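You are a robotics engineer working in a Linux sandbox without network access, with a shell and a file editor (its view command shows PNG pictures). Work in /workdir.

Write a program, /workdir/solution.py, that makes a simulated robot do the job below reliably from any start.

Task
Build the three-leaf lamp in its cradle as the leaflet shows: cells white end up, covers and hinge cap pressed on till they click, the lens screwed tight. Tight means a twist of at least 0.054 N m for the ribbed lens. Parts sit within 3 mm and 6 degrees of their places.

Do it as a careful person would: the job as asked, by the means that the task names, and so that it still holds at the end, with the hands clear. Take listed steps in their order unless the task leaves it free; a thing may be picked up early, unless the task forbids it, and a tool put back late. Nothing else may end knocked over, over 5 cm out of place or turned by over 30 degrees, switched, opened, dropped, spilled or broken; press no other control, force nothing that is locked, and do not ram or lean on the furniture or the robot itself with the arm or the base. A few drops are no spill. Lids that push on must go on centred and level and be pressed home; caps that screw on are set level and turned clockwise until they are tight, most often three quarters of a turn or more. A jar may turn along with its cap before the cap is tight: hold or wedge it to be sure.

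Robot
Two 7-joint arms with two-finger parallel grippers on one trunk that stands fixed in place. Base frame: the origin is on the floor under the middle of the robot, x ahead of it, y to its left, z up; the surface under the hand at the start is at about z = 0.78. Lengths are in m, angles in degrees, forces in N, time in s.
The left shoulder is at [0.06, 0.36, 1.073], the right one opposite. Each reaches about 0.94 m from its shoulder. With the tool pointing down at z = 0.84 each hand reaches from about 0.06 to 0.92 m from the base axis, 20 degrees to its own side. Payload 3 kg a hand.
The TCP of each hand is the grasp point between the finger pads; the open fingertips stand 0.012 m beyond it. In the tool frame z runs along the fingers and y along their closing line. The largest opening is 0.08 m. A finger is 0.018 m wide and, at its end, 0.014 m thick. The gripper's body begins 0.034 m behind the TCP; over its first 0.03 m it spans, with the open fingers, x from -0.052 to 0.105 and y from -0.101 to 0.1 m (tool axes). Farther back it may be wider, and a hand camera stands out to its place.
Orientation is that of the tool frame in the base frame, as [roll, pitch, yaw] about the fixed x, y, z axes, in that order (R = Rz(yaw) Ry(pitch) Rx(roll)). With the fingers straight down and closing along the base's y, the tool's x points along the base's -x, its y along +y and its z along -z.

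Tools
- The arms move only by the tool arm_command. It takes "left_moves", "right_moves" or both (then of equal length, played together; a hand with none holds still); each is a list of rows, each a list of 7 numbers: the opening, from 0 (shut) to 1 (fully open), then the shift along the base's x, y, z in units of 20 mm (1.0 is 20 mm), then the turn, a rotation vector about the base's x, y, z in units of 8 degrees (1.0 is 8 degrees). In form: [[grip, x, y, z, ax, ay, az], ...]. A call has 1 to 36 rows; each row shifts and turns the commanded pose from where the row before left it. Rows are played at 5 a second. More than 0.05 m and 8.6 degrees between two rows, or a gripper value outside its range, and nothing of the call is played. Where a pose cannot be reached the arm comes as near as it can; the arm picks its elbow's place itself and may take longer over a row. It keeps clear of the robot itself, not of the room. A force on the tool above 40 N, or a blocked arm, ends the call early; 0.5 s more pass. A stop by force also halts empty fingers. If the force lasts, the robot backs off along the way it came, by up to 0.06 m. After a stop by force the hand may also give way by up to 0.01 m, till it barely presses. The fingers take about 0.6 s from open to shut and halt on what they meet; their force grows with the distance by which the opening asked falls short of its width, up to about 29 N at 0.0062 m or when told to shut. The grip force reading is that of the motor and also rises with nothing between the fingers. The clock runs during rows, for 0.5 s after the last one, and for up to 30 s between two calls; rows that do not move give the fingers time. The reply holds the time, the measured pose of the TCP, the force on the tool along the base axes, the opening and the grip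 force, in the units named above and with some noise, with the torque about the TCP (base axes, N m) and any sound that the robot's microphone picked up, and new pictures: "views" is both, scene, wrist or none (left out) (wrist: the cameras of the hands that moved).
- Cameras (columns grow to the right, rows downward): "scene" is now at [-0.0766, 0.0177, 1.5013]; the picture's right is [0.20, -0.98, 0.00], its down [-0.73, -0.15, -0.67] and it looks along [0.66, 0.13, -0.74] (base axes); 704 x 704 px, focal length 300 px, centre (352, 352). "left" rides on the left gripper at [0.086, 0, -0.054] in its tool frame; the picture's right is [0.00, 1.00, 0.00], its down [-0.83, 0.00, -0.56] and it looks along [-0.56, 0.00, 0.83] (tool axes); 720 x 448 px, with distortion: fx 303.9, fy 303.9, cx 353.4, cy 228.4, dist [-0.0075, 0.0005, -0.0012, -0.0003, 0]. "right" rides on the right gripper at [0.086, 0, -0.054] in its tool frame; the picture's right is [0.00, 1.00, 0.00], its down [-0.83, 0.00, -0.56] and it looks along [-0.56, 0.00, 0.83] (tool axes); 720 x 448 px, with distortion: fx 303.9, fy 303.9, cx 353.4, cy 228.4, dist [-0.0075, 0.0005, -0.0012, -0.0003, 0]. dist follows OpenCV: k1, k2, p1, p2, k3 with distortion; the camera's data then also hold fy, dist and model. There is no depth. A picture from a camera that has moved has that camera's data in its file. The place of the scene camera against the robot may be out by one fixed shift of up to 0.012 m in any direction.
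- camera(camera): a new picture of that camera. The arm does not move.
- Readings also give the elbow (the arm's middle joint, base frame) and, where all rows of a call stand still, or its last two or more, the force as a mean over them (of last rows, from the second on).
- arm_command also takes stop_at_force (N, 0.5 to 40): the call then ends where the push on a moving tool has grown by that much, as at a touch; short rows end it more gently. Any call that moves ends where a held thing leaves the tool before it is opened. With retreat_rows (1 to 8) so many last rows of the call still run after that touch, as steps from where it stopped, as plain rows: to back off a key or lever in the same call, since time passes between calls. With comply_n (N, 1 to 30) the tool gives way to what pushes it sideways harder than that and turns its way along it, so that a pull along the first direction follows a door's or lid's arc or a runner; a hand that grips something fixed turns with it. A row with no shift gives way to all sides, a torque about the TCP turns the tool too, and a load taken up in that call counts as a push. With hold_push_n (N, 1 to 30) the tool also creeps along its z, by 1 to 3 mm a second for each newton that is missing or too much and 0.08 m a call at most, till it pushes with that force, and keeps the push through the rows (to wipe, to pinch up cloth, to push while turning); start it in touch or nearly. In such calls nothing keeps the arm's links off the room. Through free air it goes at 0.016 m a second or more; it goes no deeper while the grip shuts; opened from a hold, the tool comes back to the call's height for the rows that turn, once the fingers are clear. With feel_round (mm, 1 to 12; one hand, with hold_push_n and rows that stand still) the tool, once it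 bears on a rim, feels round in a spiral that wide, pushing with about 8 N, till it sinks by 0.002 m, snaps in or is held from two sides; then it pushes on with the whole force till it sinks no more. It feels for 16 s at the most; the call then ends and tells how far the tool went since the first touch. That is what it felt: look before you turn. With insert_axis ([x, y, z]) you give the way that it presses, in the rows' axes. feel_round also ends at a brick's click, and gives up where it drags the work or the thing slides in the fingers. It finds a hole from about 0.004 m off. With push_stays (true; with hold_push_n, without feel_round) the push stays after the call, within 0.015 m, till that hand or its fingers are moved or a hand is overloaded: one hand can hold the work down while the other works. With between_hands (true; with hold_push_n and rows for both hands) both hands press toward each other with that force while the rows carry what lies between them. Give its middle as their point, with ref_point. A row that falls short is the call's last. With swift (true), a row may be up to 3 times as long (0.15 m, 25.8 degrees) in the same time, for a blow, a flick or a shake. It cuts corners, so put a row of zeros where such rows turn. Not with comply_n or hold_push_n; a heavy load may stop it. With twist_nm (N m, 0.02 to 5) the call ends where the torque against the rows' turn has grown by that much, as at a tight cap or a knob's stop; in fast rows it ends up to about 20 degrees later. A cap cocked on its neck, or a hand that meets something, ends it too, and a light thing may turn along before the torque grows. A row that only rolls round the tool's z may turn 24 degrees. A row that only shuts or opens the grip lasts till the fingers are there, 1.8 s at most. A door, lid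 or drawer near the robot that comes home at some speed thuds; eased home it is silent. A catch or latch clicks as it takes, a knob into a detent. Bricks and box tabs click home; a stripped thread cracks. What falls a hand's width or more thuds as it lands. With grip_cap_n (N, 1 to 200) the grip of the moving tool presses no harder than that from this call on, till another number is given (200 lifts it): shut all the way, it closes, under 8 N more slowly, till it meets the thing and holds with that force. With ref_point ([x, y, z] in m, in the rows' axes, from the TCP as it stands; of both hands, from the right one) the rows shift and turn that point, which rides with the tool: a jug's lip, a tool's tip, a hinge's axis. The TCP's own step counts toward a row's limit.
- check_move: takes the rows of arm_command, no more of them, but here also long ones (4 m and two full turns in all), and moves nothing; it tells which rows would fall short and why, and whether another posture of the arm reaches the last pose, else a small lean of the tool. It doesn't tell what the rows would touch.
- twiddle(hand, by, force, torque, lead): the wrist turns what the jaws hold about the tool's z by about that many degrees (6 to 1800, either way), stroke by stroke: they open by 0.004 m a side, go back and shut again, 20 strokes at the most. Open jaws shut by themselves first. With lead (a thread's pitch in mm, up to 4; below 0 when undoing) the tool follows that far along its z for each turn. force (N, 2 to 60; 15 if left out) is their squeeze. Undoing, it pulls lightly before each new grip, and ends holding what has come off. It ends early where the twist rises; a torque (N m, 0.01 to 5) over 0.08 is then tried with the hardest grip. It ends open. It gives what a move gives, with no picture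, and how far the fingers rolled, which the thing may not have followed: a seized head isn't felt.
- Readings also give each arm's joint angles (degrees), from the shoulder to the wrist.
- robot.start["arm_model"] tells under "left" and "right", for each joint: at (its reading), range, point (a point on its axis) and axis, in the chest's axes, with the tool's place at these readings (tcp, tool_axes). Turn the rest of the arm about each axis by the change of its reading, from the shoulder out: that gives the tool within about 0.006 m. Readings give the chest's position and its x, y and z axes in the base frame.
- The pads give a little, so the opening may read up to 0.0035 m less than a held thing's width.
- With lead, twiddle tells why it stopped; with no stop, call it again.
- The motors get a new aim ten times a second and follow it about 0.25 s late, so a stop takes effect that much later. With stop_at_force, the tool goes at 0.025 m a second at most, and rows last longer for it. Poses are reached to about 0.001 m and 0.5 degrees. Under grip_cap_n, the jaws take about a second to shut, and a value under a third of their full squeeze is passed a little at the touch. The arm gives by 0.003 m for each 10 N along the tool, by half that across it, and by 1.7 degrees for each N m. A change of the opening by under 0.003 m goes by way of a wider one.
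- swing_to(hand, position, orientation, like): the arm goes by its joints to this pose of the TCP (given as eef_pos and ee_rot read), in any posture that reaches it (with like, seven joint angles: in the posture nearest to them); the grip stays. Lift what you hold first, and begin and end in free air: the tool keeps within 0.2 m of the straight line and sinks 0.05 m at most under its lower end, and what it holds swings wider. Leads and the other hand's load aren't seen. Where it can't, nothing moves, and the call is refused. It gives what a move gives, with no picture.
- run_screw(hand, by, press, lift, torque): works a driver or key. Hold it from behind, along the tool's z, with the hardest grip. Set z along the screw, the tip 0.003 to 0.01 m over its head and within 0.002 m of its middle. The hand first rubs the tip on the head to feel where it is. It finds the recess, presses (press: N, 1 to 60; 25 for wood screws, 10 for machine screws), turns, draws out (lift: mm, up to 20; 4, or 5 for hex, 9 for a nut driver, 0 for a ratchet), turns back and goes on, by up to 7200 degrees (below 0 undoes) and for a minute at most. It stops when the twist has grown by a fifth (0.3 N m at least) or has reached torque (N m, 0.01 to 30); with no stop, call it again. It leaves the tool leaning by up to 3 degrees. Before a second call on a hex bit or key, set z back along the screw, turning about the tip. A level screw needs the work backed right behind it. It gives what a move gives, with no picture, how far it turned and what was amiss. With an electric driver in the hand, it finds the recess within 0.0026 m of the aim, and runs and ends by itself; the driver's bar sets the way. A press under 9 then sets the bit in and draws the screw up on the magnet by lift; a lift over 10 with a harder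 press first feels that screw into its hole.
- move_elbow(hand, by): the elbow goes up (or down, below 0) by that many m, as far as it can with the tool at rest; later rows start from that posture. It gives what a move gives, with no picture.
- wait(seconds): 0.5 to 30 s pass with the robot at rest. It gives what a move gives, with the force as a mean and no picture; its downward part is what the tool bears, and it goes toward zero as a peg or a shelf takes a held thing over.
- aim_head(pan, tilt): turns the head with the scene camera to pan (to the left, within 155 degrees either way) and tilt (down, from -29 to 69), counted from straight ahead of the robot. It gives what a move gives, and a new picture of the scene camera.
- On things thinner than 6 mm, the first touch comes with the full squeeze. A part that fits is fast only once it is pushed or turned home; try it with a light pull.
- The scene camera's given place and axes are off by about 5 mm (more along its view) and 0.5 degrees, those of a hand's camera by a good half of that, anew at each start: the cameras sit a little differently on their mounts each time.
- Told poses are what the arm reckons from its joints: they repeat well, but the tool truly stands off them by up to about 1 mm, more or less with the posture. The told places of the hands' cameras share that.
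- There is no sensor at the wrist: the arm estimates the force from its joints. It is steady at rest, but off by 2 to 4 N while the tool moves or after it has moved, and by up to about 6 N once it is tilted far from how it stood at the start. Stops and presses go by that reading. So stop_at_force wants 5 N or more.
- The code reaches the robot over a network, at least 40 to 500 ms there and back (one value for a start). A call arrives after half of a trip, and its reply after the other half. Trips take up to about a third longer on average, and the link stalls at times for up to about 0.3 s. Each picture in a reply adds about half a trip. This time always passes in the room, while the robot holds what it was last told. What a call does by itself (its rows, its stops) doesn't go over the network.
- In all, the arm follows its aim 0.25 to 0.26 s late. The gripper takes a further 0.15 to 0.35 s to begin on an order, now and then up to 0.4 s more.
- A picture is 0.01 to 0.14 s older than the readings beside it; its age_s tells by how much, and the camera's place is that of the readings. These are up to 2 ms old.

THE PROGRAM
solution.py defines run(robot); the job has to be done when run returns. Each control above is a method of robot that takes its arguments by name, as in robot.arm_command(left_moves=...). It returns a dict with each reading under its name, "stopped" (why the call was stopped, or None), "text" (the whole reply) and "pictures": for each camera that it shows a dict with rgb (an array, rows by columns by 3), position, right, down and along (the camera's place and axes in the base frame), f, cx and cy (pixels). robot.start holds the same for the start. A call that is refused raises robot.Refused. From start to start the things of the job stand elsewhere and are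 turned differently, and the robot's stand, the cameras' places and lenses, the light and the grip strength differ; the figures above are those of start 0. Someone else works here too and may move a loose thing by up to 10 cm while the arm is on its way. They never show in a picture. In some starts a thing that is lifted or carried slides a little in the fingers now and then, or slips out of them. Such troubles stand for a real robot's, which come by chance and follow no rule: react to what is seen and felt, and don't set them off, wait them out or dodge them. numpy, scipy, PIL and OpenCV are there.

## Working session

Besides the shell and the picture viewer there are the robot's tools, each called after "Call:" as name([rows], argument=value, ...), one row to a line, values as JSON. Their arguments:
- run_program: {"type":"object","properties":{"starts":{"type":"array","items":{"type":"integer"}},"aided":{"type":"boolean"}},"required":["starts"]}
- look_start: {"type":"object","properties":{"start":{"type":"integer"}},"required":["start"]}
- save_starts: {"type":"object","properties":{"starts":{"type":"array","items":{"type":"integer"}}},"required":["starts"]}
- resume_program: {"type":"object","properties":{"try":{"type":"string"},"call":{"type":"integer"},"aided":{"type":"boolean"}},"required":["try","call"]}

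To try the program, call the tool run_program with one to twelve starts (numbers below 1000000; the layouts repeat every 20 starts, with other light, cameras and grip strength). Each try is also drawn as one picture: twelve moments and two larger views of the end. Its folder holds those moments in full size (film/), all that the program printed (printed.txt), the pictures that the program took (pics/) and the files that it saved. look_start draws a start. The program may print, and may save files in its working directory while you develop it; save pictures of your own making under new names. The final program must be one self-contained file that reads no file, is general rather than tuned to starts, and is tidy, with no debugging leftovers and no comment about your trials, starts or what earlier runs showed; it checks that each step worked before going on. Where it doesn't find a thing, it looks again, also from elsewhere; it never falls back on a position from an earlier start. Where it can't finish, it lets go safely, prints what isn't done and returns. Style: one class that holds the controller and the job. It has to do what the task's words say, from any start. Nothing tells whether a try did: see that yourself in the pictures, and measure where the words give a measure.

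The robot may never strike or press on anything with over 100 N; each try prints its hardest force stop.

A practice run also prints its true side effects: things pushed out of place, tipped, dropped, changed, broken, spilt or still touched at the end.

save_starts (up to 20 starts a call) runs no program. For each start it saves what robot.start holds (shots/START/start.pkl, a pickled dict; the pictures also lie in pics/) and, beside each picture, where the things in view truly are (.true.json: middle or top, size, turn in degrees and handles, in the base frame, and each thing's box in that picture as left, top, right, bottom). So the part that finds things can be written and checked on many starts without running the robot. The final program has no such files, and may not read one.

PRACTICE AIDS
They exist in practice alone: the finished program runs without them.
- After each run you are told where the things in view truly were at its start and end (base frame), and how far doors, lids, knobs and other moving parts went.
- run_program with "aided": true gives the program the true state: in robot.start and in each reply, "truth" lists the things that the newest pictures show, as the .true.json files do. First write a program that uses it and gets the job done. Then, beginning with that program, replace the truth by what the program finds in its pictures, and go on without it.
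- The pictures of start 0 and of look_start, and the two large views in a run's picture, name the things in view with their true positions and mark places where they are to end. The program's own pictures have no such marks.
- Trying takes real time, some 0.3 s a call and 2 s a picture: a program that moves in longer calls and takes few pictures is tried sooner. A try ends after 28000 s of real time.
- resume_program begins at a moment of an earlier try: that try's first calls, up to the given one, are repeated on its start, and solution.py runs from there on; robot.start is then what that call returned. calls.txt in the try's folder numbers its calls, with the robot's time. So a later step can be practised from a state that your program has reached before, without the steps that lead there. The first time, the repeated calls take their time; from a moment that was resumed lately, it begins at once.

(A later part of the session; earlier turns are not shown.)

View /workdir/v/a.png

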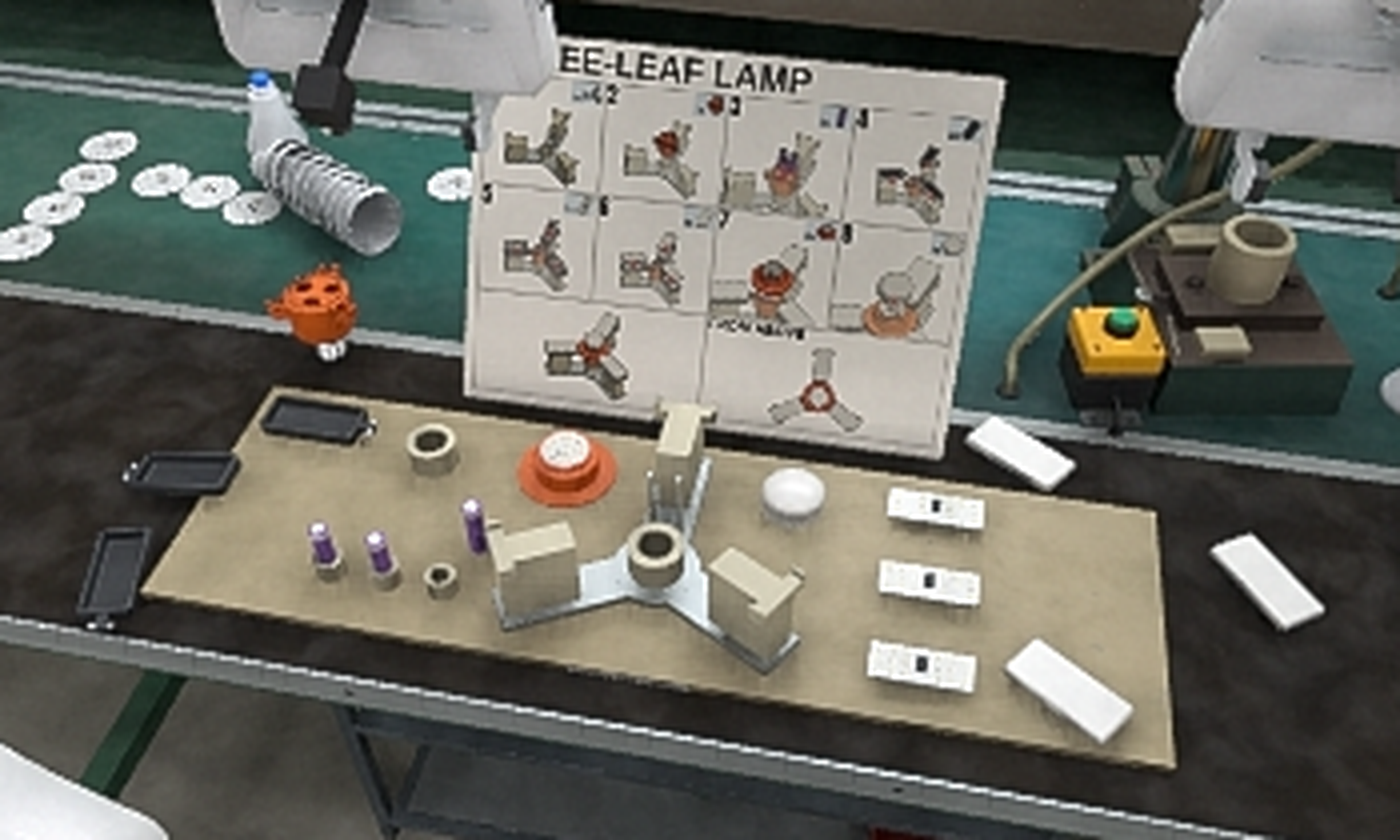

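View /workdir/v/b.png

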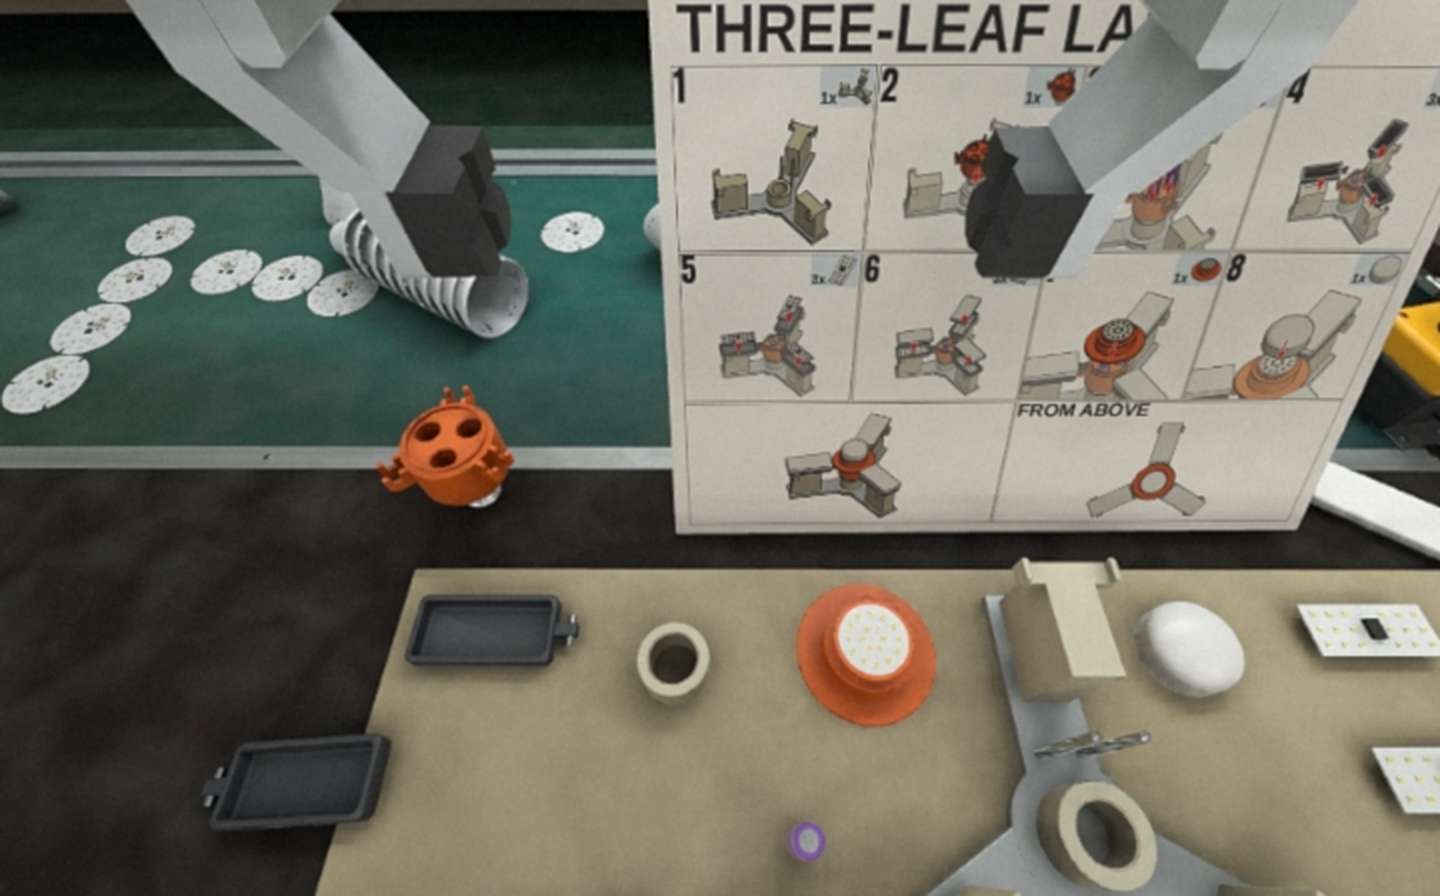

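```bash
cd /workdir && python3 -c "
import json
for s in range(11,20):
    d={}
    for c in ['scene','left','right']:
        for x in json.load(open(f'shots/{s}/pics/000_{c}.true.json'))['things']:
            if 'size' in x: d[(x['name'],tuple(x['centre']))]=x
    print('--- start',s)
    for k in sorted(d):
        x=d[k]
        if x['name']=='light strip' and x['yaw']==-90: 
            if x['tilt']==0: print('  strip',x['centre'][:2],end=''); continue
        print('  %-10s'%x['name'][-8:],x['centre'],x['yaw'],x['tilt'])
"
python3 -c "
from PIL import Image
W=Image.new('RGB',(1600,1500))
for s in range(20):
    im=Image.open(f'shots/{s}/pics/000_scene.png').crop((160,170,560,470)); W.paste(im,((s%4)*400,(s//4)*300))
W.save('v/a.png')
"
```

```text
--- start 11
  rey leaf   [0.48, 0.396, 0.794] 98.0 0
  rey leaf   [0.603, 0.365, 0.794] 90.0 0
  rey leaf   [0.697, 0.472, 0.787] -7.0 0
   leaflet   [0.757, 0.062, 0.913] -90.0 0
  strip [0.447, -0.155]  strip [0.525, -0.155]  strip [0.603, -0.155]  al cover   [0.486, -0.361, 0.791] 87.0 7
  al cover   [0.652, -0.387, 0.786] 165.0 0
  al cover   [0.672, -0.257, 0.791] -154.0 7
  inge cap   [0.593, 0.146, 0.801] -90.0 0
  ange hub   [0.589, 0.26, 0.825] -70.0 0
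  ple cell   [0.401, 0.506, 0.805] -140.0 0
  ple cell   [0.453, 0.25, 0.813] -90.0 0
  ple cell   [0.488, 0.194, 0.813] 17.0 0
  bed lens   [0.593, -0.042, 0.801] -90.0 0
--- start 12
  rey leaf   [0.515, 0.325, 0.794] 106.0 0
  rey leaf   [0.625, 0.315, 0.794] 90.0 0
  rey leaf   [0.814, 0.386, 0.787] -126.0 0
  p cradle   [0.622, 0.0, 0.825] -90.0 0
  strip [0.547, -0.205]  strip [0.625, -0.205]  strip [0.703, -0.205]  al cover   [0.522, -0.395, 0.79] 178.0 17
  al cover   [0.626, -0.403, 0.792] 119.0 8
  al cover   [0.626, -0.288, 0.794] -179.0 0
  inge cap   [0.693, 0.096, 0.801] -90.0 0
  ange hub   [0.689, 0.21, 0.825] -70.0 0
  ple cell   [0.553, 0.155, 0.813] -90.0 0
  ple cell   [0.553, 0.2, 0.813] -90.0 0
  ple cell   [0.553, 0.245, 0.813] -90.0 0
  bed lens   [0.799, -0.317, 0.793] -98.0 0
--- start 13
  rey leaf   [0.411, 0.288, 0.794] -91.0 0
  rey leaf   [0.502, 0.312, 0.794] 23.0 0
  rey leaf   [0.603, 0.315, 0.794] 90.0 0
  strip [0.447, -0.205]  strip [0.525, -0.205]  strip [0.603, -0.205]  al cover   [0.432, -0.304, 0.794] 2.0 0
  al cover   [0.55, -0.368, 0.794] -1.0 0
  al cover   [0.683, -0.362, 0.791] 160.0 6
  inge cap   [0.593, 0.096, 0.801] -90.0 0
  ange hub   [0.693, 0.359, 0.817] 119.0 0
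  ple cell   [0.453, 0.155, 0.813] -90.0 0
  ple cell   [0.453, 0.2, 0.813] -90.0 0
  ple cell   [0.453, 0.245, 0.813] -90.0 0
  bed lens   [0.593, -0.092, 0.801] -90.0 0
--- start 14
  rey leaf   [0.514, 0.388, 0.794] -94.0 0
  rey leaf   [0.625, 0.365, 0.794] 90.0 0
  rey leaf   [0.745, 0.413, 0.795] -24.0 9
  p cradle   [0.622, 0.05, 0.825] -90.0 0
  strip [0.547, -0.155]  strip [0.625, -0.155]  strip [0.703, -0.155]  al cover   [0.532, -0.296, 0.794] -81.0 0
  al cover   [0.647, -0.267, 0.794] 20.0 0
  al cover   [0.705, -0.4, 0.786] -21.0 0
  inge cap   [0.693, 0.146, 0.801] -90.0 0
  ange hub   [0.689, 0.26, 0.825] -70.0 0
  ple cell   [0.553, 0.25, 0.813] -90.0 0
  ple cell   [0.569, 0.311, 0.813] -91.0 0
  ple cell   [0.572, 0.205, 0.813] -3.0 0
  bed lens   [0.79, -0.261, 0.793] -62.0 0
--- start 15
  rey leaf   [0.591, 0.435, 0.794] 74.0 8
  rey leaf   [0.779, 0.385, 0.794] -87.0 0
  rey leaf   [0.859, 0.422, 0.787] 98.0 0
  p cradle   [0.672, 0.05, 0.825] -90.0 0
  strip [0.597, -0.155]  strip [0.675, -0.155]  strip [0.753, -0.155]  al cover   [0.578, -0.26, 0.794] 57.0 0
  al cover   [0.759, -0.344, 0.792] -124.0 9
  al cover   [0.791, -0.238, 0.794] -174.0 0
  inge cap   [0.743, 0.146, 0.801] -90.0 0
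  ange hub   [0.739, 0.26, 0.825] -70.0 0
  ple cell   [0.603, 0.205, 0.813] -90.0 0
  ple cell   [0.603, 0.25, 0.813] -90.0 0
  ple cell   [0.745, 0.485, 0.805] -16.0 0
  bed lens   [0.743, -0.042, 0.801] -90.0 0
--- start 16
  rey leaf   [0.447, 0.315, 0.794] 90.0 0
  rey leaf   [0.525, 0.315, 0.794] 90.0 0
  rey leaf   [0.609, 0.387, 0.794] 72.0 8
  strip [0.447, -0.205]  strip [0.525, -0.205]  strip [0.603, -0.205]  al cover   [0.419, -0.358, 0.794] -33.0 0
  al cover   [0.53, -0.389, 0.793] -113.0 10
  al cover   [0.63, -0.367, 0.794] -35.0 0
  inge cap   [0.593, 0.096, 0.801] -90.0 0
  ange hub   [0.589, 0.21, 0.825] -70.0 0
  ple cell   [0.453, 0.155, 0.813] -90.0 0
  ple cell   [0.453, 0.2, 0.813] -90.0 0
  ple cell   [0.469, 0.415, 0.787] 179.0 90
  bed lens   [0.593, -0.092, 0.801] -90.0 0
--- start 17
  rey leaf   [0.608, 0.356, 0.791] -165.0 8
  rey leaf   [0.728, 0.392, 0.786] 11.0 0
  rey leaf   [0.865, 0.293, 0.787] 116.0 0
  strip [0.597, -0.255]  strip [0.675, -0.255]  strip [0.753, -0.255]  al cover   [0.543, -0.233, 0.791] 96.0 16
  al cover   [0.563, -0.44, 0.793] 119.0 10
  al cover   [0.754, -0.457, 0.791] -108.0 7
  inge cap   [0.743, 0.046, 0.801] -90.0 0
  ange hub   [0.593, 0.227, 0.825] -4.0 0
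  ple cell   [0.603, 0.15, 0.813] -90.0 0
  ple cell   [0.662, 0.27, 0.813] -85.0 0
  ple cell   [0.82, -0.029, 0.801] -58.0 51
  bed lens   [0.743, -0.142, 0.801] -90.0 0
--- start 18
  rey leaf   [0.474, 0.528, 0.794] -77.0 0
  rey leaf   [0.575, 0.465, 0.794] 90.0 0
  rey leaf   [0.656, 0.538, 0.793] -112.0 10
  p cradle   [0.572, 0.15, 0.825] -90.0 0
  strip [0.497, -0.055]  strip [0.575, -0.055]  strip [0.653, -0.055]  al cover   [0.438, -0.092, 0.788] 88.0 8
  al cover   [0.548, -0.249, 0.792] 127.0 8
  al cover   [0.64, -0.251, 0.792] 93.0 8
  inge cap   [0.643, 0.246, 0.801] -90.0 0
  ange hub   [0.639, 0.36, 0.825] -70.0 0
  ple cell   [0.488, 0.383, 0.813] 164.0 0
  ple cell   [0.503, 0.35, 0.813] -90.0 0
  ple cell   [0.559, 0.291, 0.813] 95.0 0
  bed lens   [0.739, -0.212, 0.793] 29.0 0
--- start 19
  rey leaf   [0.539, 0.323, 0.794] -153.0 0
  rey leaf   [0.625, 0.265, 0.794] 90.0 0
  rey leaf   [0.732, 0.347, 0.792] 43.0 7
  p cradle   [0.622, -0.05, 0.825] -90.0 0
  strip [0.547, -0.255]  strip [0.625, -0.255]  strip [0.703, -0.255]  al cover   [0.582, -0.418, 0.794] 69.0 0
  al cover   [0.711, -0.356, 0.794] 90.0 0
  al cover   [0.795, -0.405, 0.787] -61.0 0
  inge cap   [0.693, 0.046, 0.801] -90.0 0
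  ange hub   [0.822, 0.226, 0.805] -88.0 90
  ple cell   [0.553, 0.105, 0.813] -90.0 0
  ple cell   [0.553, 0.15, 0.813] -90.0 0
  ple cell   [0.553, 0.195, 0.813] -90.0 0
  bed lens   [0.693, -0.142, 0.801] -90.0 0
```

View /workdir/v/a.png

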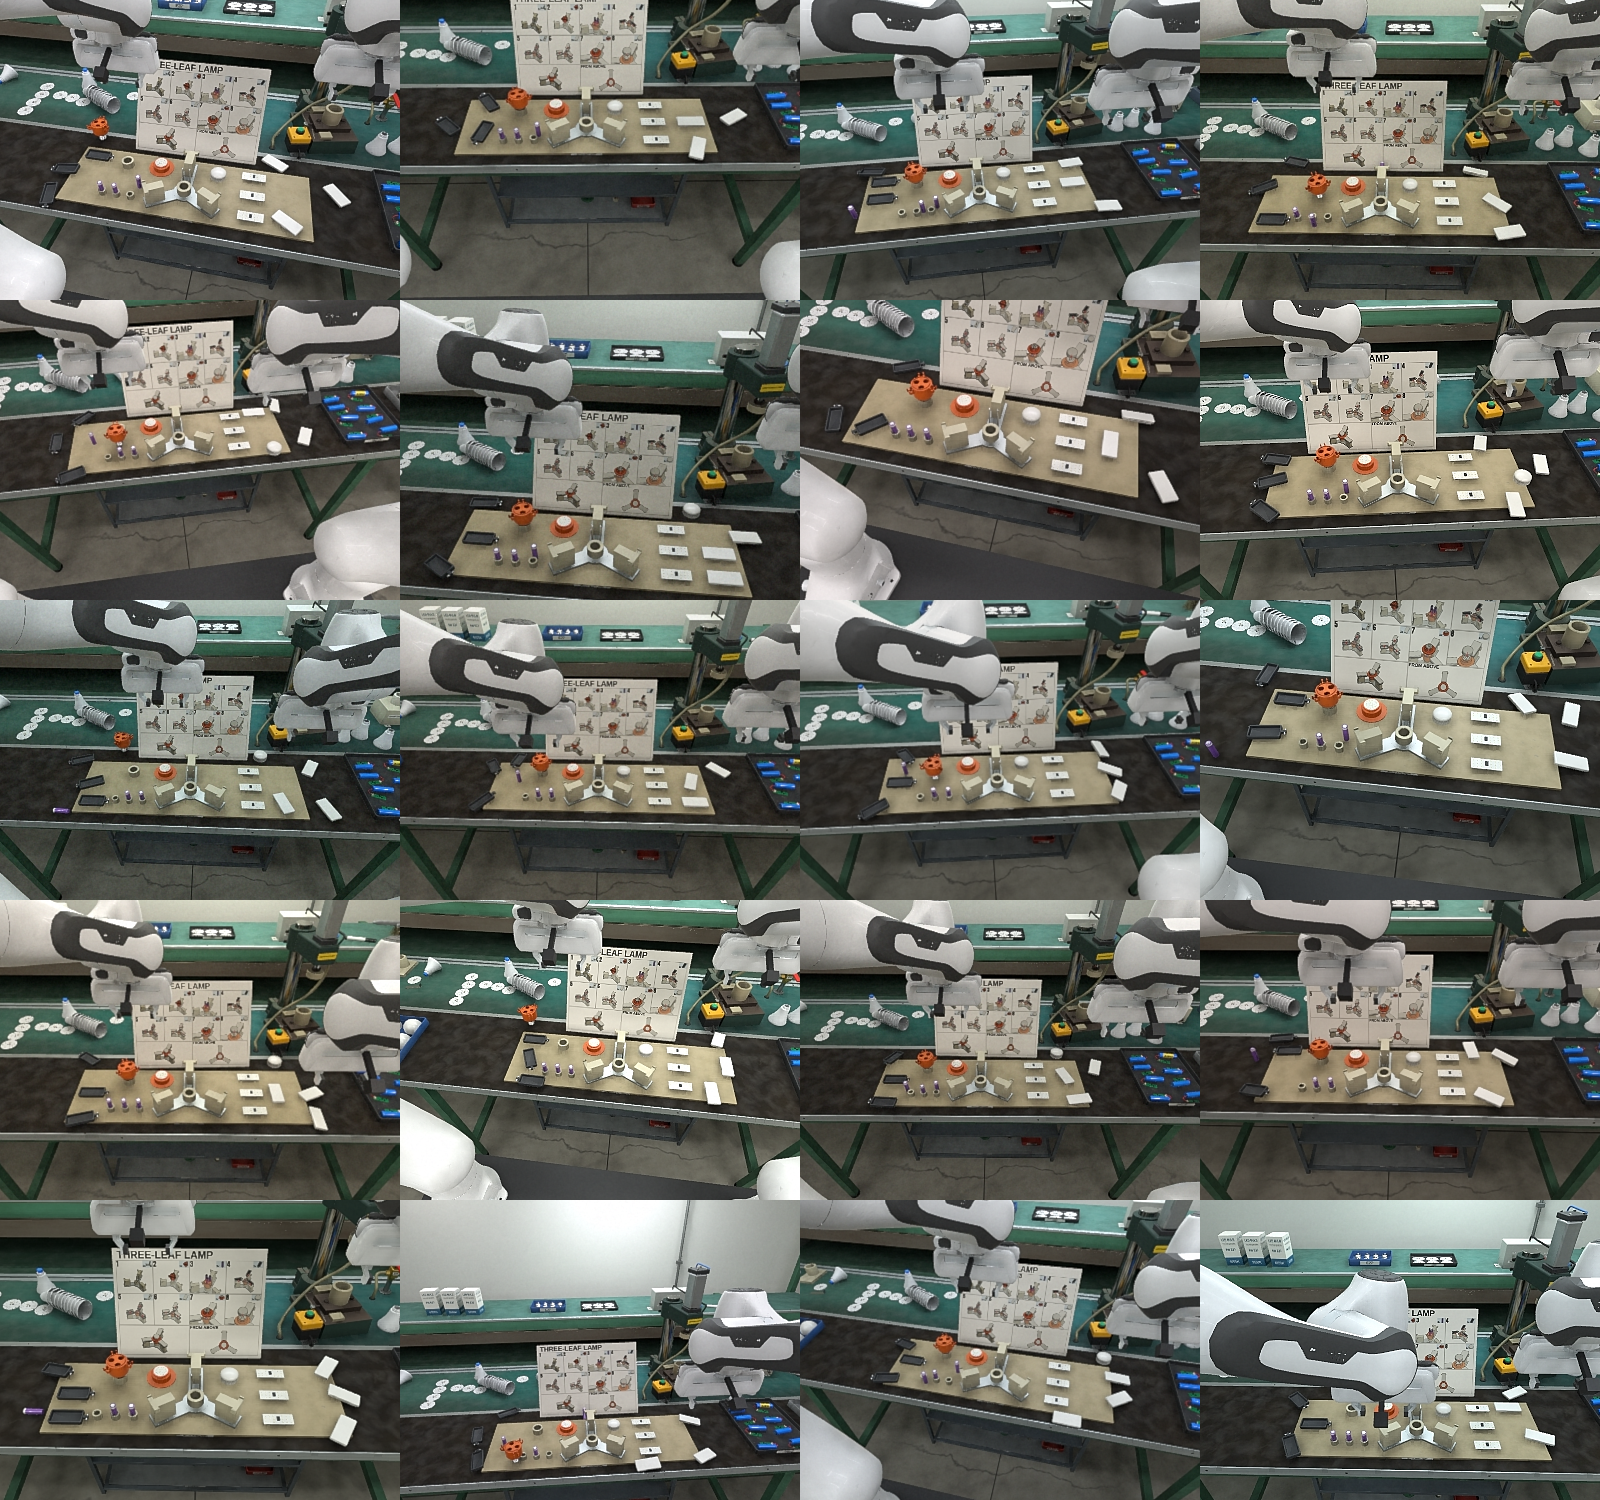

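```bash
mkdir -p /workdir/dev && cd /workdir && cat > dev/base.py <<'EOF'
import numpy as np, cv2, pickle, os, time
from scipy.spatial.transform import Rotation as Rot

DOWN = np.diag([-1.0, 1.0, -1.0])
def rz(a): return Rot.from_euler('z', a, degrees=True).as_matrix()
def ry(a): return Rot.from_euler('y', a, degrees=True).as_matrix()
def rx(a): return Rot.from_euler('x', a, degrees=True).as_matrix()
def down(yaw, pitch=0): return rz(yaw) @ ry(pitch) @ DOWN
CAM = np.array([0.086, 0, -0.054]); ALONG = np.array([-0.5632, 0, 0.8263])

class Base:
    def __init__(s, robot):
        s.r = robot; s.last = robot.start
        s.grip = {h: 1.0 for h in ('left', 'right')}
        s.shots = []
    def pose(s, h):
        return np.array(s.last[h + '_eef_pos']), Rot.from_euler('xyz', s.last[h + '_ee_rot'], degrees=True).as_matrix()
    def rows(s, p0, R0, p1, R1, g, step=0.045, astep=8.0):
        rv = Rot.from_matrix(R1 @ R0.T).as_rotvec(degrees=True); d = p1 - p0
        n = max(1, int(np.ceil(max(np.linalg.norm(d) / step, np.linalg.norm(rv) / astep))))
        return [[g, *(d / n / 0.02), *(rv / n / 8)] for _ in range(n)]
    def go(s, h, p, R=None, g=None, step=0.045, still=1, **kw):
        p0, R0 = s.pose(h)
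        if g is not None: s.grip[h] = g
        rows = s.rows(p0, R0, np.array(p, float), R0 if R is None else R, s.grip[h], step) + [[s.grip[h], 0, 0, 0, 0, 0, 0]] * still
        rows = [[float(v) for v in r] for r in rows]
        for i in range(0, len(rows), 36):
            s.last = s.r.arm_command(**{h + '_moves': rows[i:i + 36]}, **kw)
            if s.last['stopped']: print('stopped', s.last['stopped']); break
        return s.last
    def snap(s, h, name):
        r = s.r.camera(camera=h)
        pic = r['pictures'][h]
        s.shots.append(dict(name=name, pic=pic, truth=r.get('truth'), state={k: v for k, v in s.last.items() if k not in ('pictures',)}))
        return pic
    def look(s, h, target, dist, yaw=0, pitch=0, name=''):
        R = down(yaw, pitch)
        p = np.array(target) - dist * R @ ALONG - R @ CAM
        s.go(h, p, R)
        print(name, h, np.round(p, 4), s.last[h + '_eef_pos'], s.last[h + '_ee_rot'], s.last[h + '_joint angles'], s.last['time_s'])
        return s.snap(h, name)
    def dump(s, name='shots.pkl'):
        pickle.dump(s.shots, open(name, 'wb'))
EOF
cat > dev/e1.py <<'EOF'

def run(robot):
    b = Base(robot)
    print(os.getcwd(), os.listdir('.'))
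    print(robot.start['truth'])
    print([m for m in dir(robot) if not m.startswith('_')])
    r = b.go('right', [0.45, -0.40, 1.10]); print(r['text']); print(list(r.keys()))
    # leaflet
    for y in (0.26, 0.16, 0.06):
        b.look('left', [0.79, y, 0.94], 0.19, 0, -10, 'leaflet')
    b.look('left', [0.74, 0.16, 0.85], 0.19, 0, -10, 'leaflet')
    C = np.array([0.522, 0.15, 0.82])
    b.look('left', C, 0.25, 0, 20, 'cradle')
    b.look('left', C, 0.20, 0, 0, 'cradle')
    b.look('left', C, 0.20, -60, 0, 'cradle')
    b.look('left', C, 0.20, -120, 0, 'cradle')
    b.look('left', C, 0.20, 60, 0, 'cradle')
    b.go('left', [0.55, 0.45, 1.0], down(0))
    H = np.array([0.7, 0.494, 0.83])
    b.look('left', H, 0.15, 0, 0, 'hub')
    b.look('left', H, 0.15, -60, 0, 'hub')
    b.look('left', H, 0.16, 0, -25, 'hub')
    b.look('left', [0.603, 0.465, 0.795], 0.15, 0, 0, 'leaf')
    b.look('left', [0.603, 0.465, 0.795], 0.15, -90, 0, 'leaf')
    b.look('left', [0.593, 0.246, 0.80], 0.19, -60, 0, 'cap')
    b.look('left', [0.46, 0.35, 0.81], 0.16, -60, 0, 'cells')
    b.go('left', [0.5, 0.45, 1.1], down(0))
    b.look('right', [0.525, -0.055, 0.80], 0.15, 0, 0, 'strip')
    b.look('right', [0.525, -0.055, 0.80], 0.16, 90, -15, 'strip')
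    b.look('right', [0.593, 0.058, 0.80], 0.19, 60, 0, 'lens')
    b.go('right', [0.5, -0.2, 1.0], down(0))
    b.look('right', [0.448, -0.157, 0.795], 0.15, 0, 0, 'cover')
    b.dump()
EOF
cat dev/base.py dev/e1.py > solution.py
```

```text
(no output)
```

Call:
run_program(starts=[0], aided=true)

```text
start 0: the program ran to its end; ended at 50 s after 44 calls; force stops 1, the hardest at 59 N; side effects: none; picture: runs/002_start0/film.png
truly, at the start (base frame, m): orange hub middle [0.7, 0.494, 0.817], turned 157.0 degrees; purple cell middle [0.453, 0.395, 0.813], turned -90.0 degrees; grey leaf middle [0.413, 0.555, 0.786], turned 17.0 degrees; light strip middle [0.447, -0.055, 0.8], turned -90.0 degrees; purple cell middle [0.453, 0.35, 0.813], turned -90.0 degrees; grey leaf middle [0.524, 0.558, 0.791], turned -87.0 degrees; light strip middle [0.525, -0.055, 0.8], turned -90.0 degrees; purple cell middle [0.498, 0.291, 0.813], turned -51.0 degrees; grey leaf middle [0.603, 0.465, 0.794], turned 90.0 degrees; light strip middle [0.603, -0.055, 0.8], turned -90.0 degrees; opal cover middle [0.69, -0.121, 0.786], turned 56.0 degrees; opal cover middle [0.448, -0.157, 0.794], turned 54.0 degrees; opal cover middle [0.586, -0.308, 0.786], turned 34.0 degrees; orange hinge cap middle [0.593, 0.246, 0.801], turned -90.0 degrees; ribbed lens middle [0.593, 0.058, 0.801], turned -90.0 degrees; press ram middle [0.876, -0.296, 1.079], slid to 0.0 (shut 0.0, open 0.105)
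truly, at the end (base frame, m): orange hub middle [0.7, 0.494, 0.817], turned 157.0 degrees; purple cell middle [0.453, 0.395, 0.813], turned -90.0 degrees; grey leaf middle [0.413, 0.555, 0.786], turned 17.0 degrees; light strip middle [0.447, -0.055, 0.8], turned -90.0 degrees; purple cell middle [0.453, 0.35, 0.813], turned -90.0 degrees; grey leaf middle [0.524, 0.558, 0.791], turned -87.0 degrees; light strip middle [0.525, -0.055, 0.8], turned -90.0 degrees; purple cell middle [0.498, 0.291, 0.813], turned -51.0 degrees; grey leaf middle [0.603, 0.465, 0.794], turned 90.0 degrees; light strip middle [0.603, -0.055, 0.8], turned -90.0 degrees; opal cover middle [0.69, -0.121, 0.786], turned 56.0 degrees; opal cover middle [0.448, -0.157, 0.794], turned 54.0 degrees; opal cover middle [0.586, -0.308, 0.786], turned 34.0 degrees; orange hinge cap middle [0.593, 0.246, 0.801], turned -90.0 degrees; ribbed lens middle [0.593, 0.058, 0.801], turned -90.0 degrees; lamp cradle middle [0.522, 0.15, 0.825], turned -90.0 degrees
truly, parts that move: press ram slides from 0 (shut) to 105 (open) mm: 0 at the start, 0 to 0 on the way, 0 at the end
0] [19.1, 34.4, 7.1, 76.6, -9.4, 60.5, 28.7] 7.8
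leaflet left [0.7014 0.16   0.9478] [0.7012, 0.1603, 0.9487] [-179.9, 10.1, -180.0] [12.3, 24.5, 5.9, 106.4, -8.4, 39.8, 23.5] 9.7
cradle left [0.5227 0.15   0.9821] [0.5226, 0.1496, 0.9818] [180.0, -19.8, 180.0] [11.0, 9.7, 11.4, 117.7, 5.9, 71.2, 19.7] 11.9
cradle left [0.4954 0.15   0.9313] [0.4961, 0.1495, 0.9316] [-179.8, -0.3, -179.8] [13.2, 1.8, 12.4, 139.5, -0.1, 39.0, 26.0] 13.7
cradle left [0.5087 0.1731 0.9313] [0.5093, 0.1733, 0.9312] [180.0, 0.3, 120.0] [10.5, 2.0, 11.9, 139.4, -0.3, 38.5, -37.3] 16.6
cradle left [0.5353 0.1731 0.9313] [0.535, 0.1737, 0.9316] [179.8, 0.2, 59.8] [7.8, 5.6, 13.5, 134.7, -1.7, 39.7, -97.6] 19.4
cradle left [0.5087 0.1269 0.9313] [0.5119, 0.1312, 0.9316] [180.0, -0.2, -104.5] [-51.7, 98.7, 101.7, 128.2, -89.6, 104.4, -208.8] 25.5
hub left [0.7015 0.494  0.8999] [0.5103, 0.1318, 0.9313] [179.9, -0.1, -104.6] [-51.8, 98.6, 101.6, 128.5, -89.5, 104.4, -208.7] 27.6
hub left [0.7008 0.4927 0.8999] [0.5103, 0.1318, 0.9313] [179.9, -0.1, -104.6] [-51.8, 98.6, 101.6, 128.5, -89.5, 104.4, -208.7] 28.8
hub left [0.6632 0.494  0.8991] [0.5102, 0.1328, 0.9315] [179.9, -0.1, -104.6] [-52.0, 98.6, 101.6, 128.6, -89.4, 104.3, -208.8] 30.0
leaf left [0.6045 0.465  0.8649] [0.5099, 0.1336, 0.9314] [179.9, -0.1, -104.6] [-52.2, 98.6, 101.6, 128.7, -89.4, 104.3, -208.8] 31.2
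leaf left [0.603  0.4635 0.8649] [0.5089, 0.1335, 0.9315] [-179.6, 0.1, -104.6] [-52.3, 98.5, 101.5, 129.2, -89.8, 104.2, -208.6] 32.5
cap left [0.5825 0.2642 0.903 ] [0.5089, 0.1334, 0.9315] [-179.6, 0.1, -104.6] [-52.3, 98.5, 101.6, 129.2, -89.8, 104.2, -208.6] 33.7
cells left [0.4579 0.3536 0.8882] [0.5078, 0.1328, 0.9314] [-179.9, 0.5, -105.1] [-52.0, 98.2, 101.5, 129.1, -89.5, 104.5, -208.9] 34.9
strip right [ 0.5265 -0.055   0.8699] [0.5262, -0.0547, 0.8698] [-179.9, -0.1, 179.9] [20.2, 19.7, 12.8, 125.8, -7.4, 35.3, 38.4] 39.0
strip right [ 0.525  -0.0792  0.8745] [0.5249, -0.0791, 0.8749] [-180.0, 15.2, -89.9] [-13.6, 20.6, 41.6, 134.0, 0.4, 23.7, -65.1] 42.7
stopped stopped in row 6 (left hand): the force on the tool passed its limit at 59 N (the readings are from after the stop) (hand on the other arm); the commanded pose is now the measured one
lens right [0.5825 0.0398 0.903 ] [0.5752, 0.0109, 0.8917] [178.6, 6.8, -111.3] [9.7, 28.2, 26.2, 112.7, -11.3, 37.4, -27.3] 44.7
cover right [ 0.4495 -0.157   0.8649] [0.4494, -0.1562, 0.8653] [-179.9, 0.1, -179.9] [6.6, 5.1, 20.3, 149.1, -4.3, 26.1, 30.7] 49.4
```

```bash
cd /workdir && ls -R runs | head -80; cat runs/002_start0/printed.txt | cut -c1-1200 | head -60; cat runs/002_start0/calls.txt | cut -c1-200 | head -20
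```

```text
runs:
002_start0

runs/002_start0:
calls.txt
film
film.png
pics
printed.txt
shots.pkl
solution.py

runs/002_start0/film:
00_0s.png
01_6s.png
02_6s.png
03_12s.png
04_19s.png
05_26s.png
06_26s.png
07_31s.png
08_39s.png
09_45s.png
10_45s.png
11_50s.png

runs/002_start0/pics:
000_left.json
000_left.png
000_right.json
000_right.png
000_scene.json
000_scene.png
003_left.json
003_left.png
006_left.json
006_left.png
008_left.json
008_left.png
010_left.json
010_left.png
013_left.json
013_left.png
015_left.json
015_left.png
017_left.json
017_left.png
020_left.json
020_left.png
023_left.json
023_left.png
026_left.json
026_left.png
028_left.json
028_left.png
030_left.json
030_left.png
033_left.json
033_left.png
035_left.json
035_left.png
037_left.json
037_left.png
039_left.json
039_left.png
043_right.json
043_right.png
045_right.json
045_right.png
048_right.json
048_right.png
051_right.json
051_right.png
/workdir/runs/002_start0 ['.link', 'solution.py', 'printed.txt', 'pics']
[{'name': 'orange hub', 'centre': [0.7, 0.494, 0.817], 'size': [0.079, 0.07, 0.075], 'yaw': 157.0, 'tilt': 0, 'foot_top_z': [0.78, 0.855]}, {'name': 'purple cell', 'centre': [0.453, 0.395, 0.813], 'size': [0.014, 0.014, 0.05], 'yaw': -90.0, 'tilt': 0, 'foot_top_z': [0.788, 0.838]}, {'name': 'grey leaf', 'centre': [0.413, 0.555, 0.786], 'size': [0.097, 0.04, 0.013], 'yaw': 17.0, 'tilt': 0, 'foot_top_z': [0.78, 0.793]}, {'name': 'light strip', 'centre': [0.447, -0.055, 0.8], 'size': [0.074, 0.03, 0.005], 'yaw': -90.0, 'tilt': 0, 'foot_top_z': [0.797, 0.802]}, {'name': 'purple cell', 'centre': [0.453, 0.35, 0.813], 'size': [0.014, 0.014, 0.05], 'yaw': -90.0, 'tilt': 0, 'foot_top_z': [0.788, 0.838]}, {'name': 'grey leaf', 'centre': [0.524, 0.558, 0.791], 'size': [0.097, 0.04, 0.013], 'yaw': -87.0, 'tilt':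 7, 'foot_top_z': [0.778, 0.804]}, {'name': 'light strip', 'centre': [0.525, -0.055, 0.8], 'size': [0.074, 0.03, 0.005], 'yaw': -90.0, 'tilt': 0, 'foot_top_z': [0.797, 0.802]}, {'name': 'purple cell', 'centre': [0.498, 0.291, 0.813], 'size': [0.014, 0.014, 0.05], 'yaw': -51.0, 'tilt': 0, 'foot_top_z': [0.788, 0.838]}, {'name': 'grey leaf', 'centre': [0.603, 0.465, 0.794], 'size': [0.09
['Refused', 'start']
time_s: 1.8
left_eef_pos: [0.5789, 0.3243, 1.1025]
left_ee_rot: [180.0, 0.0, 180.0]
left_ft_force: [-1.3, -0.6, 2.5]
left_ft_torque: [-0.09, -0.25, -0.11]
left_width: 0.08
left_finger_force: 0.1
left_joint angles: [0.5, -6.0, 3.3, 120.8, 0.4, 65.2, 3.6]
left_elbow: [0.1091, 0.3552, 1.3962]
right_eef_pos: [0.45, -0.4001, 1.1003]
right_ee_rot: [179.9, 0.0, 179.9]
right_ft_force: [-1.0, 1.7, 2.9]
right_ft_torque: [-0.03, -0.23, -0.15]
right_width: 0.08
right_finger_force: 0.1
right_joint angles: [1.8, -29.0, -6.9, 143.0, -3.6, 65.8, -2.7]
right_elbow: [-0.0211, -0.3722, 1.3891]
right joints allow a turn about the tool's z of: [180.0, -260.0]
chest position: [0.0001, 0.0, 1.073]
chest axes: [[1.0, -0.0002, 0.0], [0.0002, 1.0, 0.0], [0.0, 0.0, 1.0]]
head pan, tilt: [11.5, 48.0]
['stopped', 'text', 'time_s', 'left_eef_pos', 'left_ee_rot', 'left_ft_force', 'left_ft_torque', 'left_width', 'left_finger_force', 'left_joint angles', 'left_elbow', 'right_eef_pos', 'right_ee_rot', 'right_ft_force', 'right_ft_torque', 'right_width', 'right_finger_force', 'right_joint angles', 'right_elbow', "right joints allow a turn about the tool's z of", 'chest position', 'chest axes', 'head pan, tilt', 'truth', 'pictures']
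leaflet left [0.7514 0.26   1.0378] [0.7515, 0.2598, 1.0378] [-180.0, 9.9, 179.8] [4.3, 22.9, 4.9, 94.9, -4.3, 52.6, 10.8] 3.9
leaflet left [0.7514 0.16   1.0378] [0.7511, 0.1598, 1.038] [179.9, 9.9, -180.0] [11.6, 26.9, 6.3, 88.6, -7.0, 55.4, 20.5] 5.8
leaflet left [0.7514 0.06   1.0378] [0.7514, 0.06, 1.0374] [179.9, 9.9, -180.0] [19.1, 34.4, 7.1, 76.6, -9.4, 60.5, 28.7] 7.8
leaflet left [0.7014 0.16   0.9478] [0.7012, 0.1603, 0.9487] [-179.9, 10.1, -180.0] [12.3, 24.5, 5.9, 106.4, -8.4, 39.8, 23.5] 9.7
cradle left [0.5227 0.15   0.9821] [0.5226, 0.1496, 0.9818] [180.0, -19.8, 180.0] [11.0, 9.7, 11.4, 117.7, 5.9, 71.2, 19.7] 11.9
cradle left [0.4954 0.15   0.9313] [0.4961, 0.1495, 0.9316] [-179.8, -0.3, -179.8] [13.2, 1.8, 12.4, 139.5, -0.1, 39.0, 26.0] 13.7
cradle left [0.5087 0.1731 0.9313] [0.5093, 0.1733, 0.9312] [180.0, 0.3, 120.0] [10.5, 2.0, 11.9, 139.4, -0.3, 38.5, -37.3] 16.6
cradle left [0.5353 0.1731 0.9313] [0.535, 0.1737, 0.9316] [179.8, 0.2, 59.8] [7.8, 5.6, 13.5, 134.7, -1.7, 39.7, -97.6] 19.4
cradle left [0.5087 0.1269 0.9313] [0.5119, 0.1312, 0.9316] [180.0, -0.2, -104.5] [-51.7, 98.7, 101.7, 128.2, -89.6, 104.4, -208.8] 25.5
hub left [0.7015 0.494  0.8999] [0.5103, 0.1318, 0.9313] [179.9, -0.1, -104.6] [-51.8, 98.6, 101.6, 128.5, -89.5, 104.4, -208.7] 27.6
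hub left [0.7008 0.4927 0.8999] [0.5103, 0.1318, 0.9313] [179.9, -0.1, -104.6] [-51.8, 98.6, 101.6, 128.5, -89.5, 104.4, -208.7] 28.8
hub left [0.6632 0.494  0.8991] [0.5102, 0.1328, 0.9315] [179.9, -0.1, -104.6] [-52.0, 98.6, 101.6, 128.6, -89.4, 104.3, -208.8] 30.0
leaf left [0.6045 0.465  0.8649] [0.5099, 0.1336, 0.9314] [179.9, -0.1, -104.6] [-52.2, 98.6, 101.6, 128.7, -89.4, 104.3, -208.8] 31.2
leaf left [0.603  0.4635 0.8649] [0.5089, 0.1335, 0.9315] [-179.6, 0.1, -104.6] [-52.3, 98.5, 101.5, 129.2, -89.8, 104.2, -208.6] 32.5
cap left [0.5825 0.2642 0.903 ] [0.5089, 0.1334, 0.9315] [-179.6, 0.1, -104.6] [-52.3, 98.5, 101.6, 129.2, -89.8, 104.2, -208.6] 33.7
cells left [0.4579 0.3536 0.8882] [0.5078, 0.1328, 0.9314] [-179.9, 0.5, -105.1] [-52.0, 98.2, 101.5, 129.1, -89.5, 104.5, -208.9] 34.9
strip right [ 0.5265 -0.055   0.8699] [0.5262, -0.0547, 0.8698] [-179.9, -0.1, 179.9] [20.2, 19.7, 12.8, 125.8, -7.4, 35.3, 38.4] 39.0
strip right [ 0.525  -0.0792  0.8745] [0.5249, -0.0791, 0.8749] [-180.0, 15.2, -89.9] [-13.6, 20.6, 41.6, 134.0, 0.4, 23.7, -65.1] 42.7
stopped stopped in row 6 (left hand): the force on the tool passed its limit at 59 N (the readings are from after the stop) (hand on the other arm); the commanded pose is now the measured one
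lens right [0.5825 0.0398 0.903 ] [0.5752, 0.0109, 0.8917] [178.6, 6.8, -111.3] [9.7, 28.2, 26.2, 112.7, -11.3, 37.4, -27.3] 44.7
cover right [ 0.4495 -0.157   0.8649] [0.4494, -0.1562, 0.8653] [-179.9, 0.1, -179.9] [6.6, 5.1, 20.3, 149.1, -4.3, 26.1, 30.7] 49.4
1 1.8 s arm_command
2 3.9 s arm_command
3 4.1 s camera
4 5.8 s arm_command
5 6.0 s camera
6 7.8 s arm_command
7 8.0 s camera
8 9.7 s arm_command
9 10.0 s camera
10 11.9 s arm_command
11 12.1 s camera
12 13.7 s arm_command
13 13.9 s camera
14 16.6 s arm_command
15 16.8 s camera
16 19.4 s arm_command
17 19.6 s camera
18 25.5 s arm_command
19 25.7 s camera
20 26.7 s arm_command
```

View /workdir/runs/002_start0/film.png

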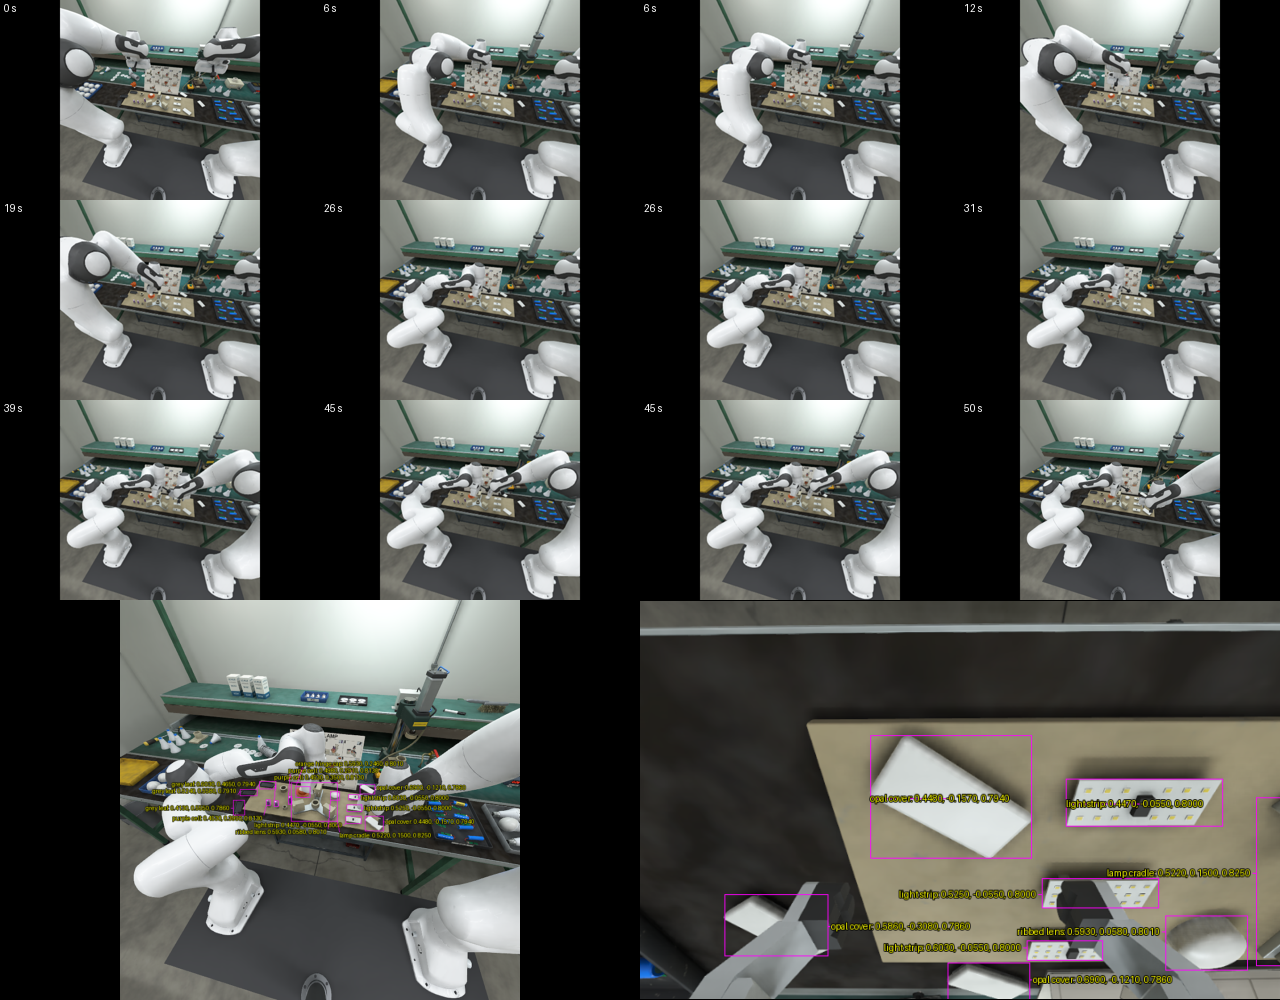

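```bash
cd /workdir && cat > dev/mont.py <<'EOF'
import sys
from PIL import Image
def mont(files, out, cols=2, scale=1.0, rot=True, crop=None):
    ims=[Image.open(f).convert('RGB') if isinstance(f,str) else Image.fromarray(f) for f in files]
    if rot: ims=[i.rotate(180) if i.size[0]==720 else i for i in ims]
    if crop: ims=[i.crop(crop) for i in ims]
    ims=[i.resize((int(i.size[0]*scale),int(i.size[1]*scale)),Image.LANCZOS) for i in ims]
    w=max(i.size[0] for i in ims); h=max(i.size[1] for i in ims)
    W=Image.new('RGB',(w*min(cols,len(ims)),h*((len(ims)+cols-1)//cols)))
    for k,i in enumerate(ims): W.paste(i,((k%cols)*w,(k//cols)*h))
    W.save(out)
if __name__=='__main__':
    mont(sys.argv[4:],sys.argv[1],int(sys.argv[2]),float(sys.argv[3]))
EOF
P=runs/002_start0/pics; python3 dev/mont.py v/a.png 2 1.25 $P/003_left.png $P/006_left.png $P/008_left.png $P/010_left.png;  python3 dev/mont.py v/b.png 2 1.25 $P/013_left.png $P/015_left.png $P/017_left.png $P/020_left.png
```

```text
(no output)
```

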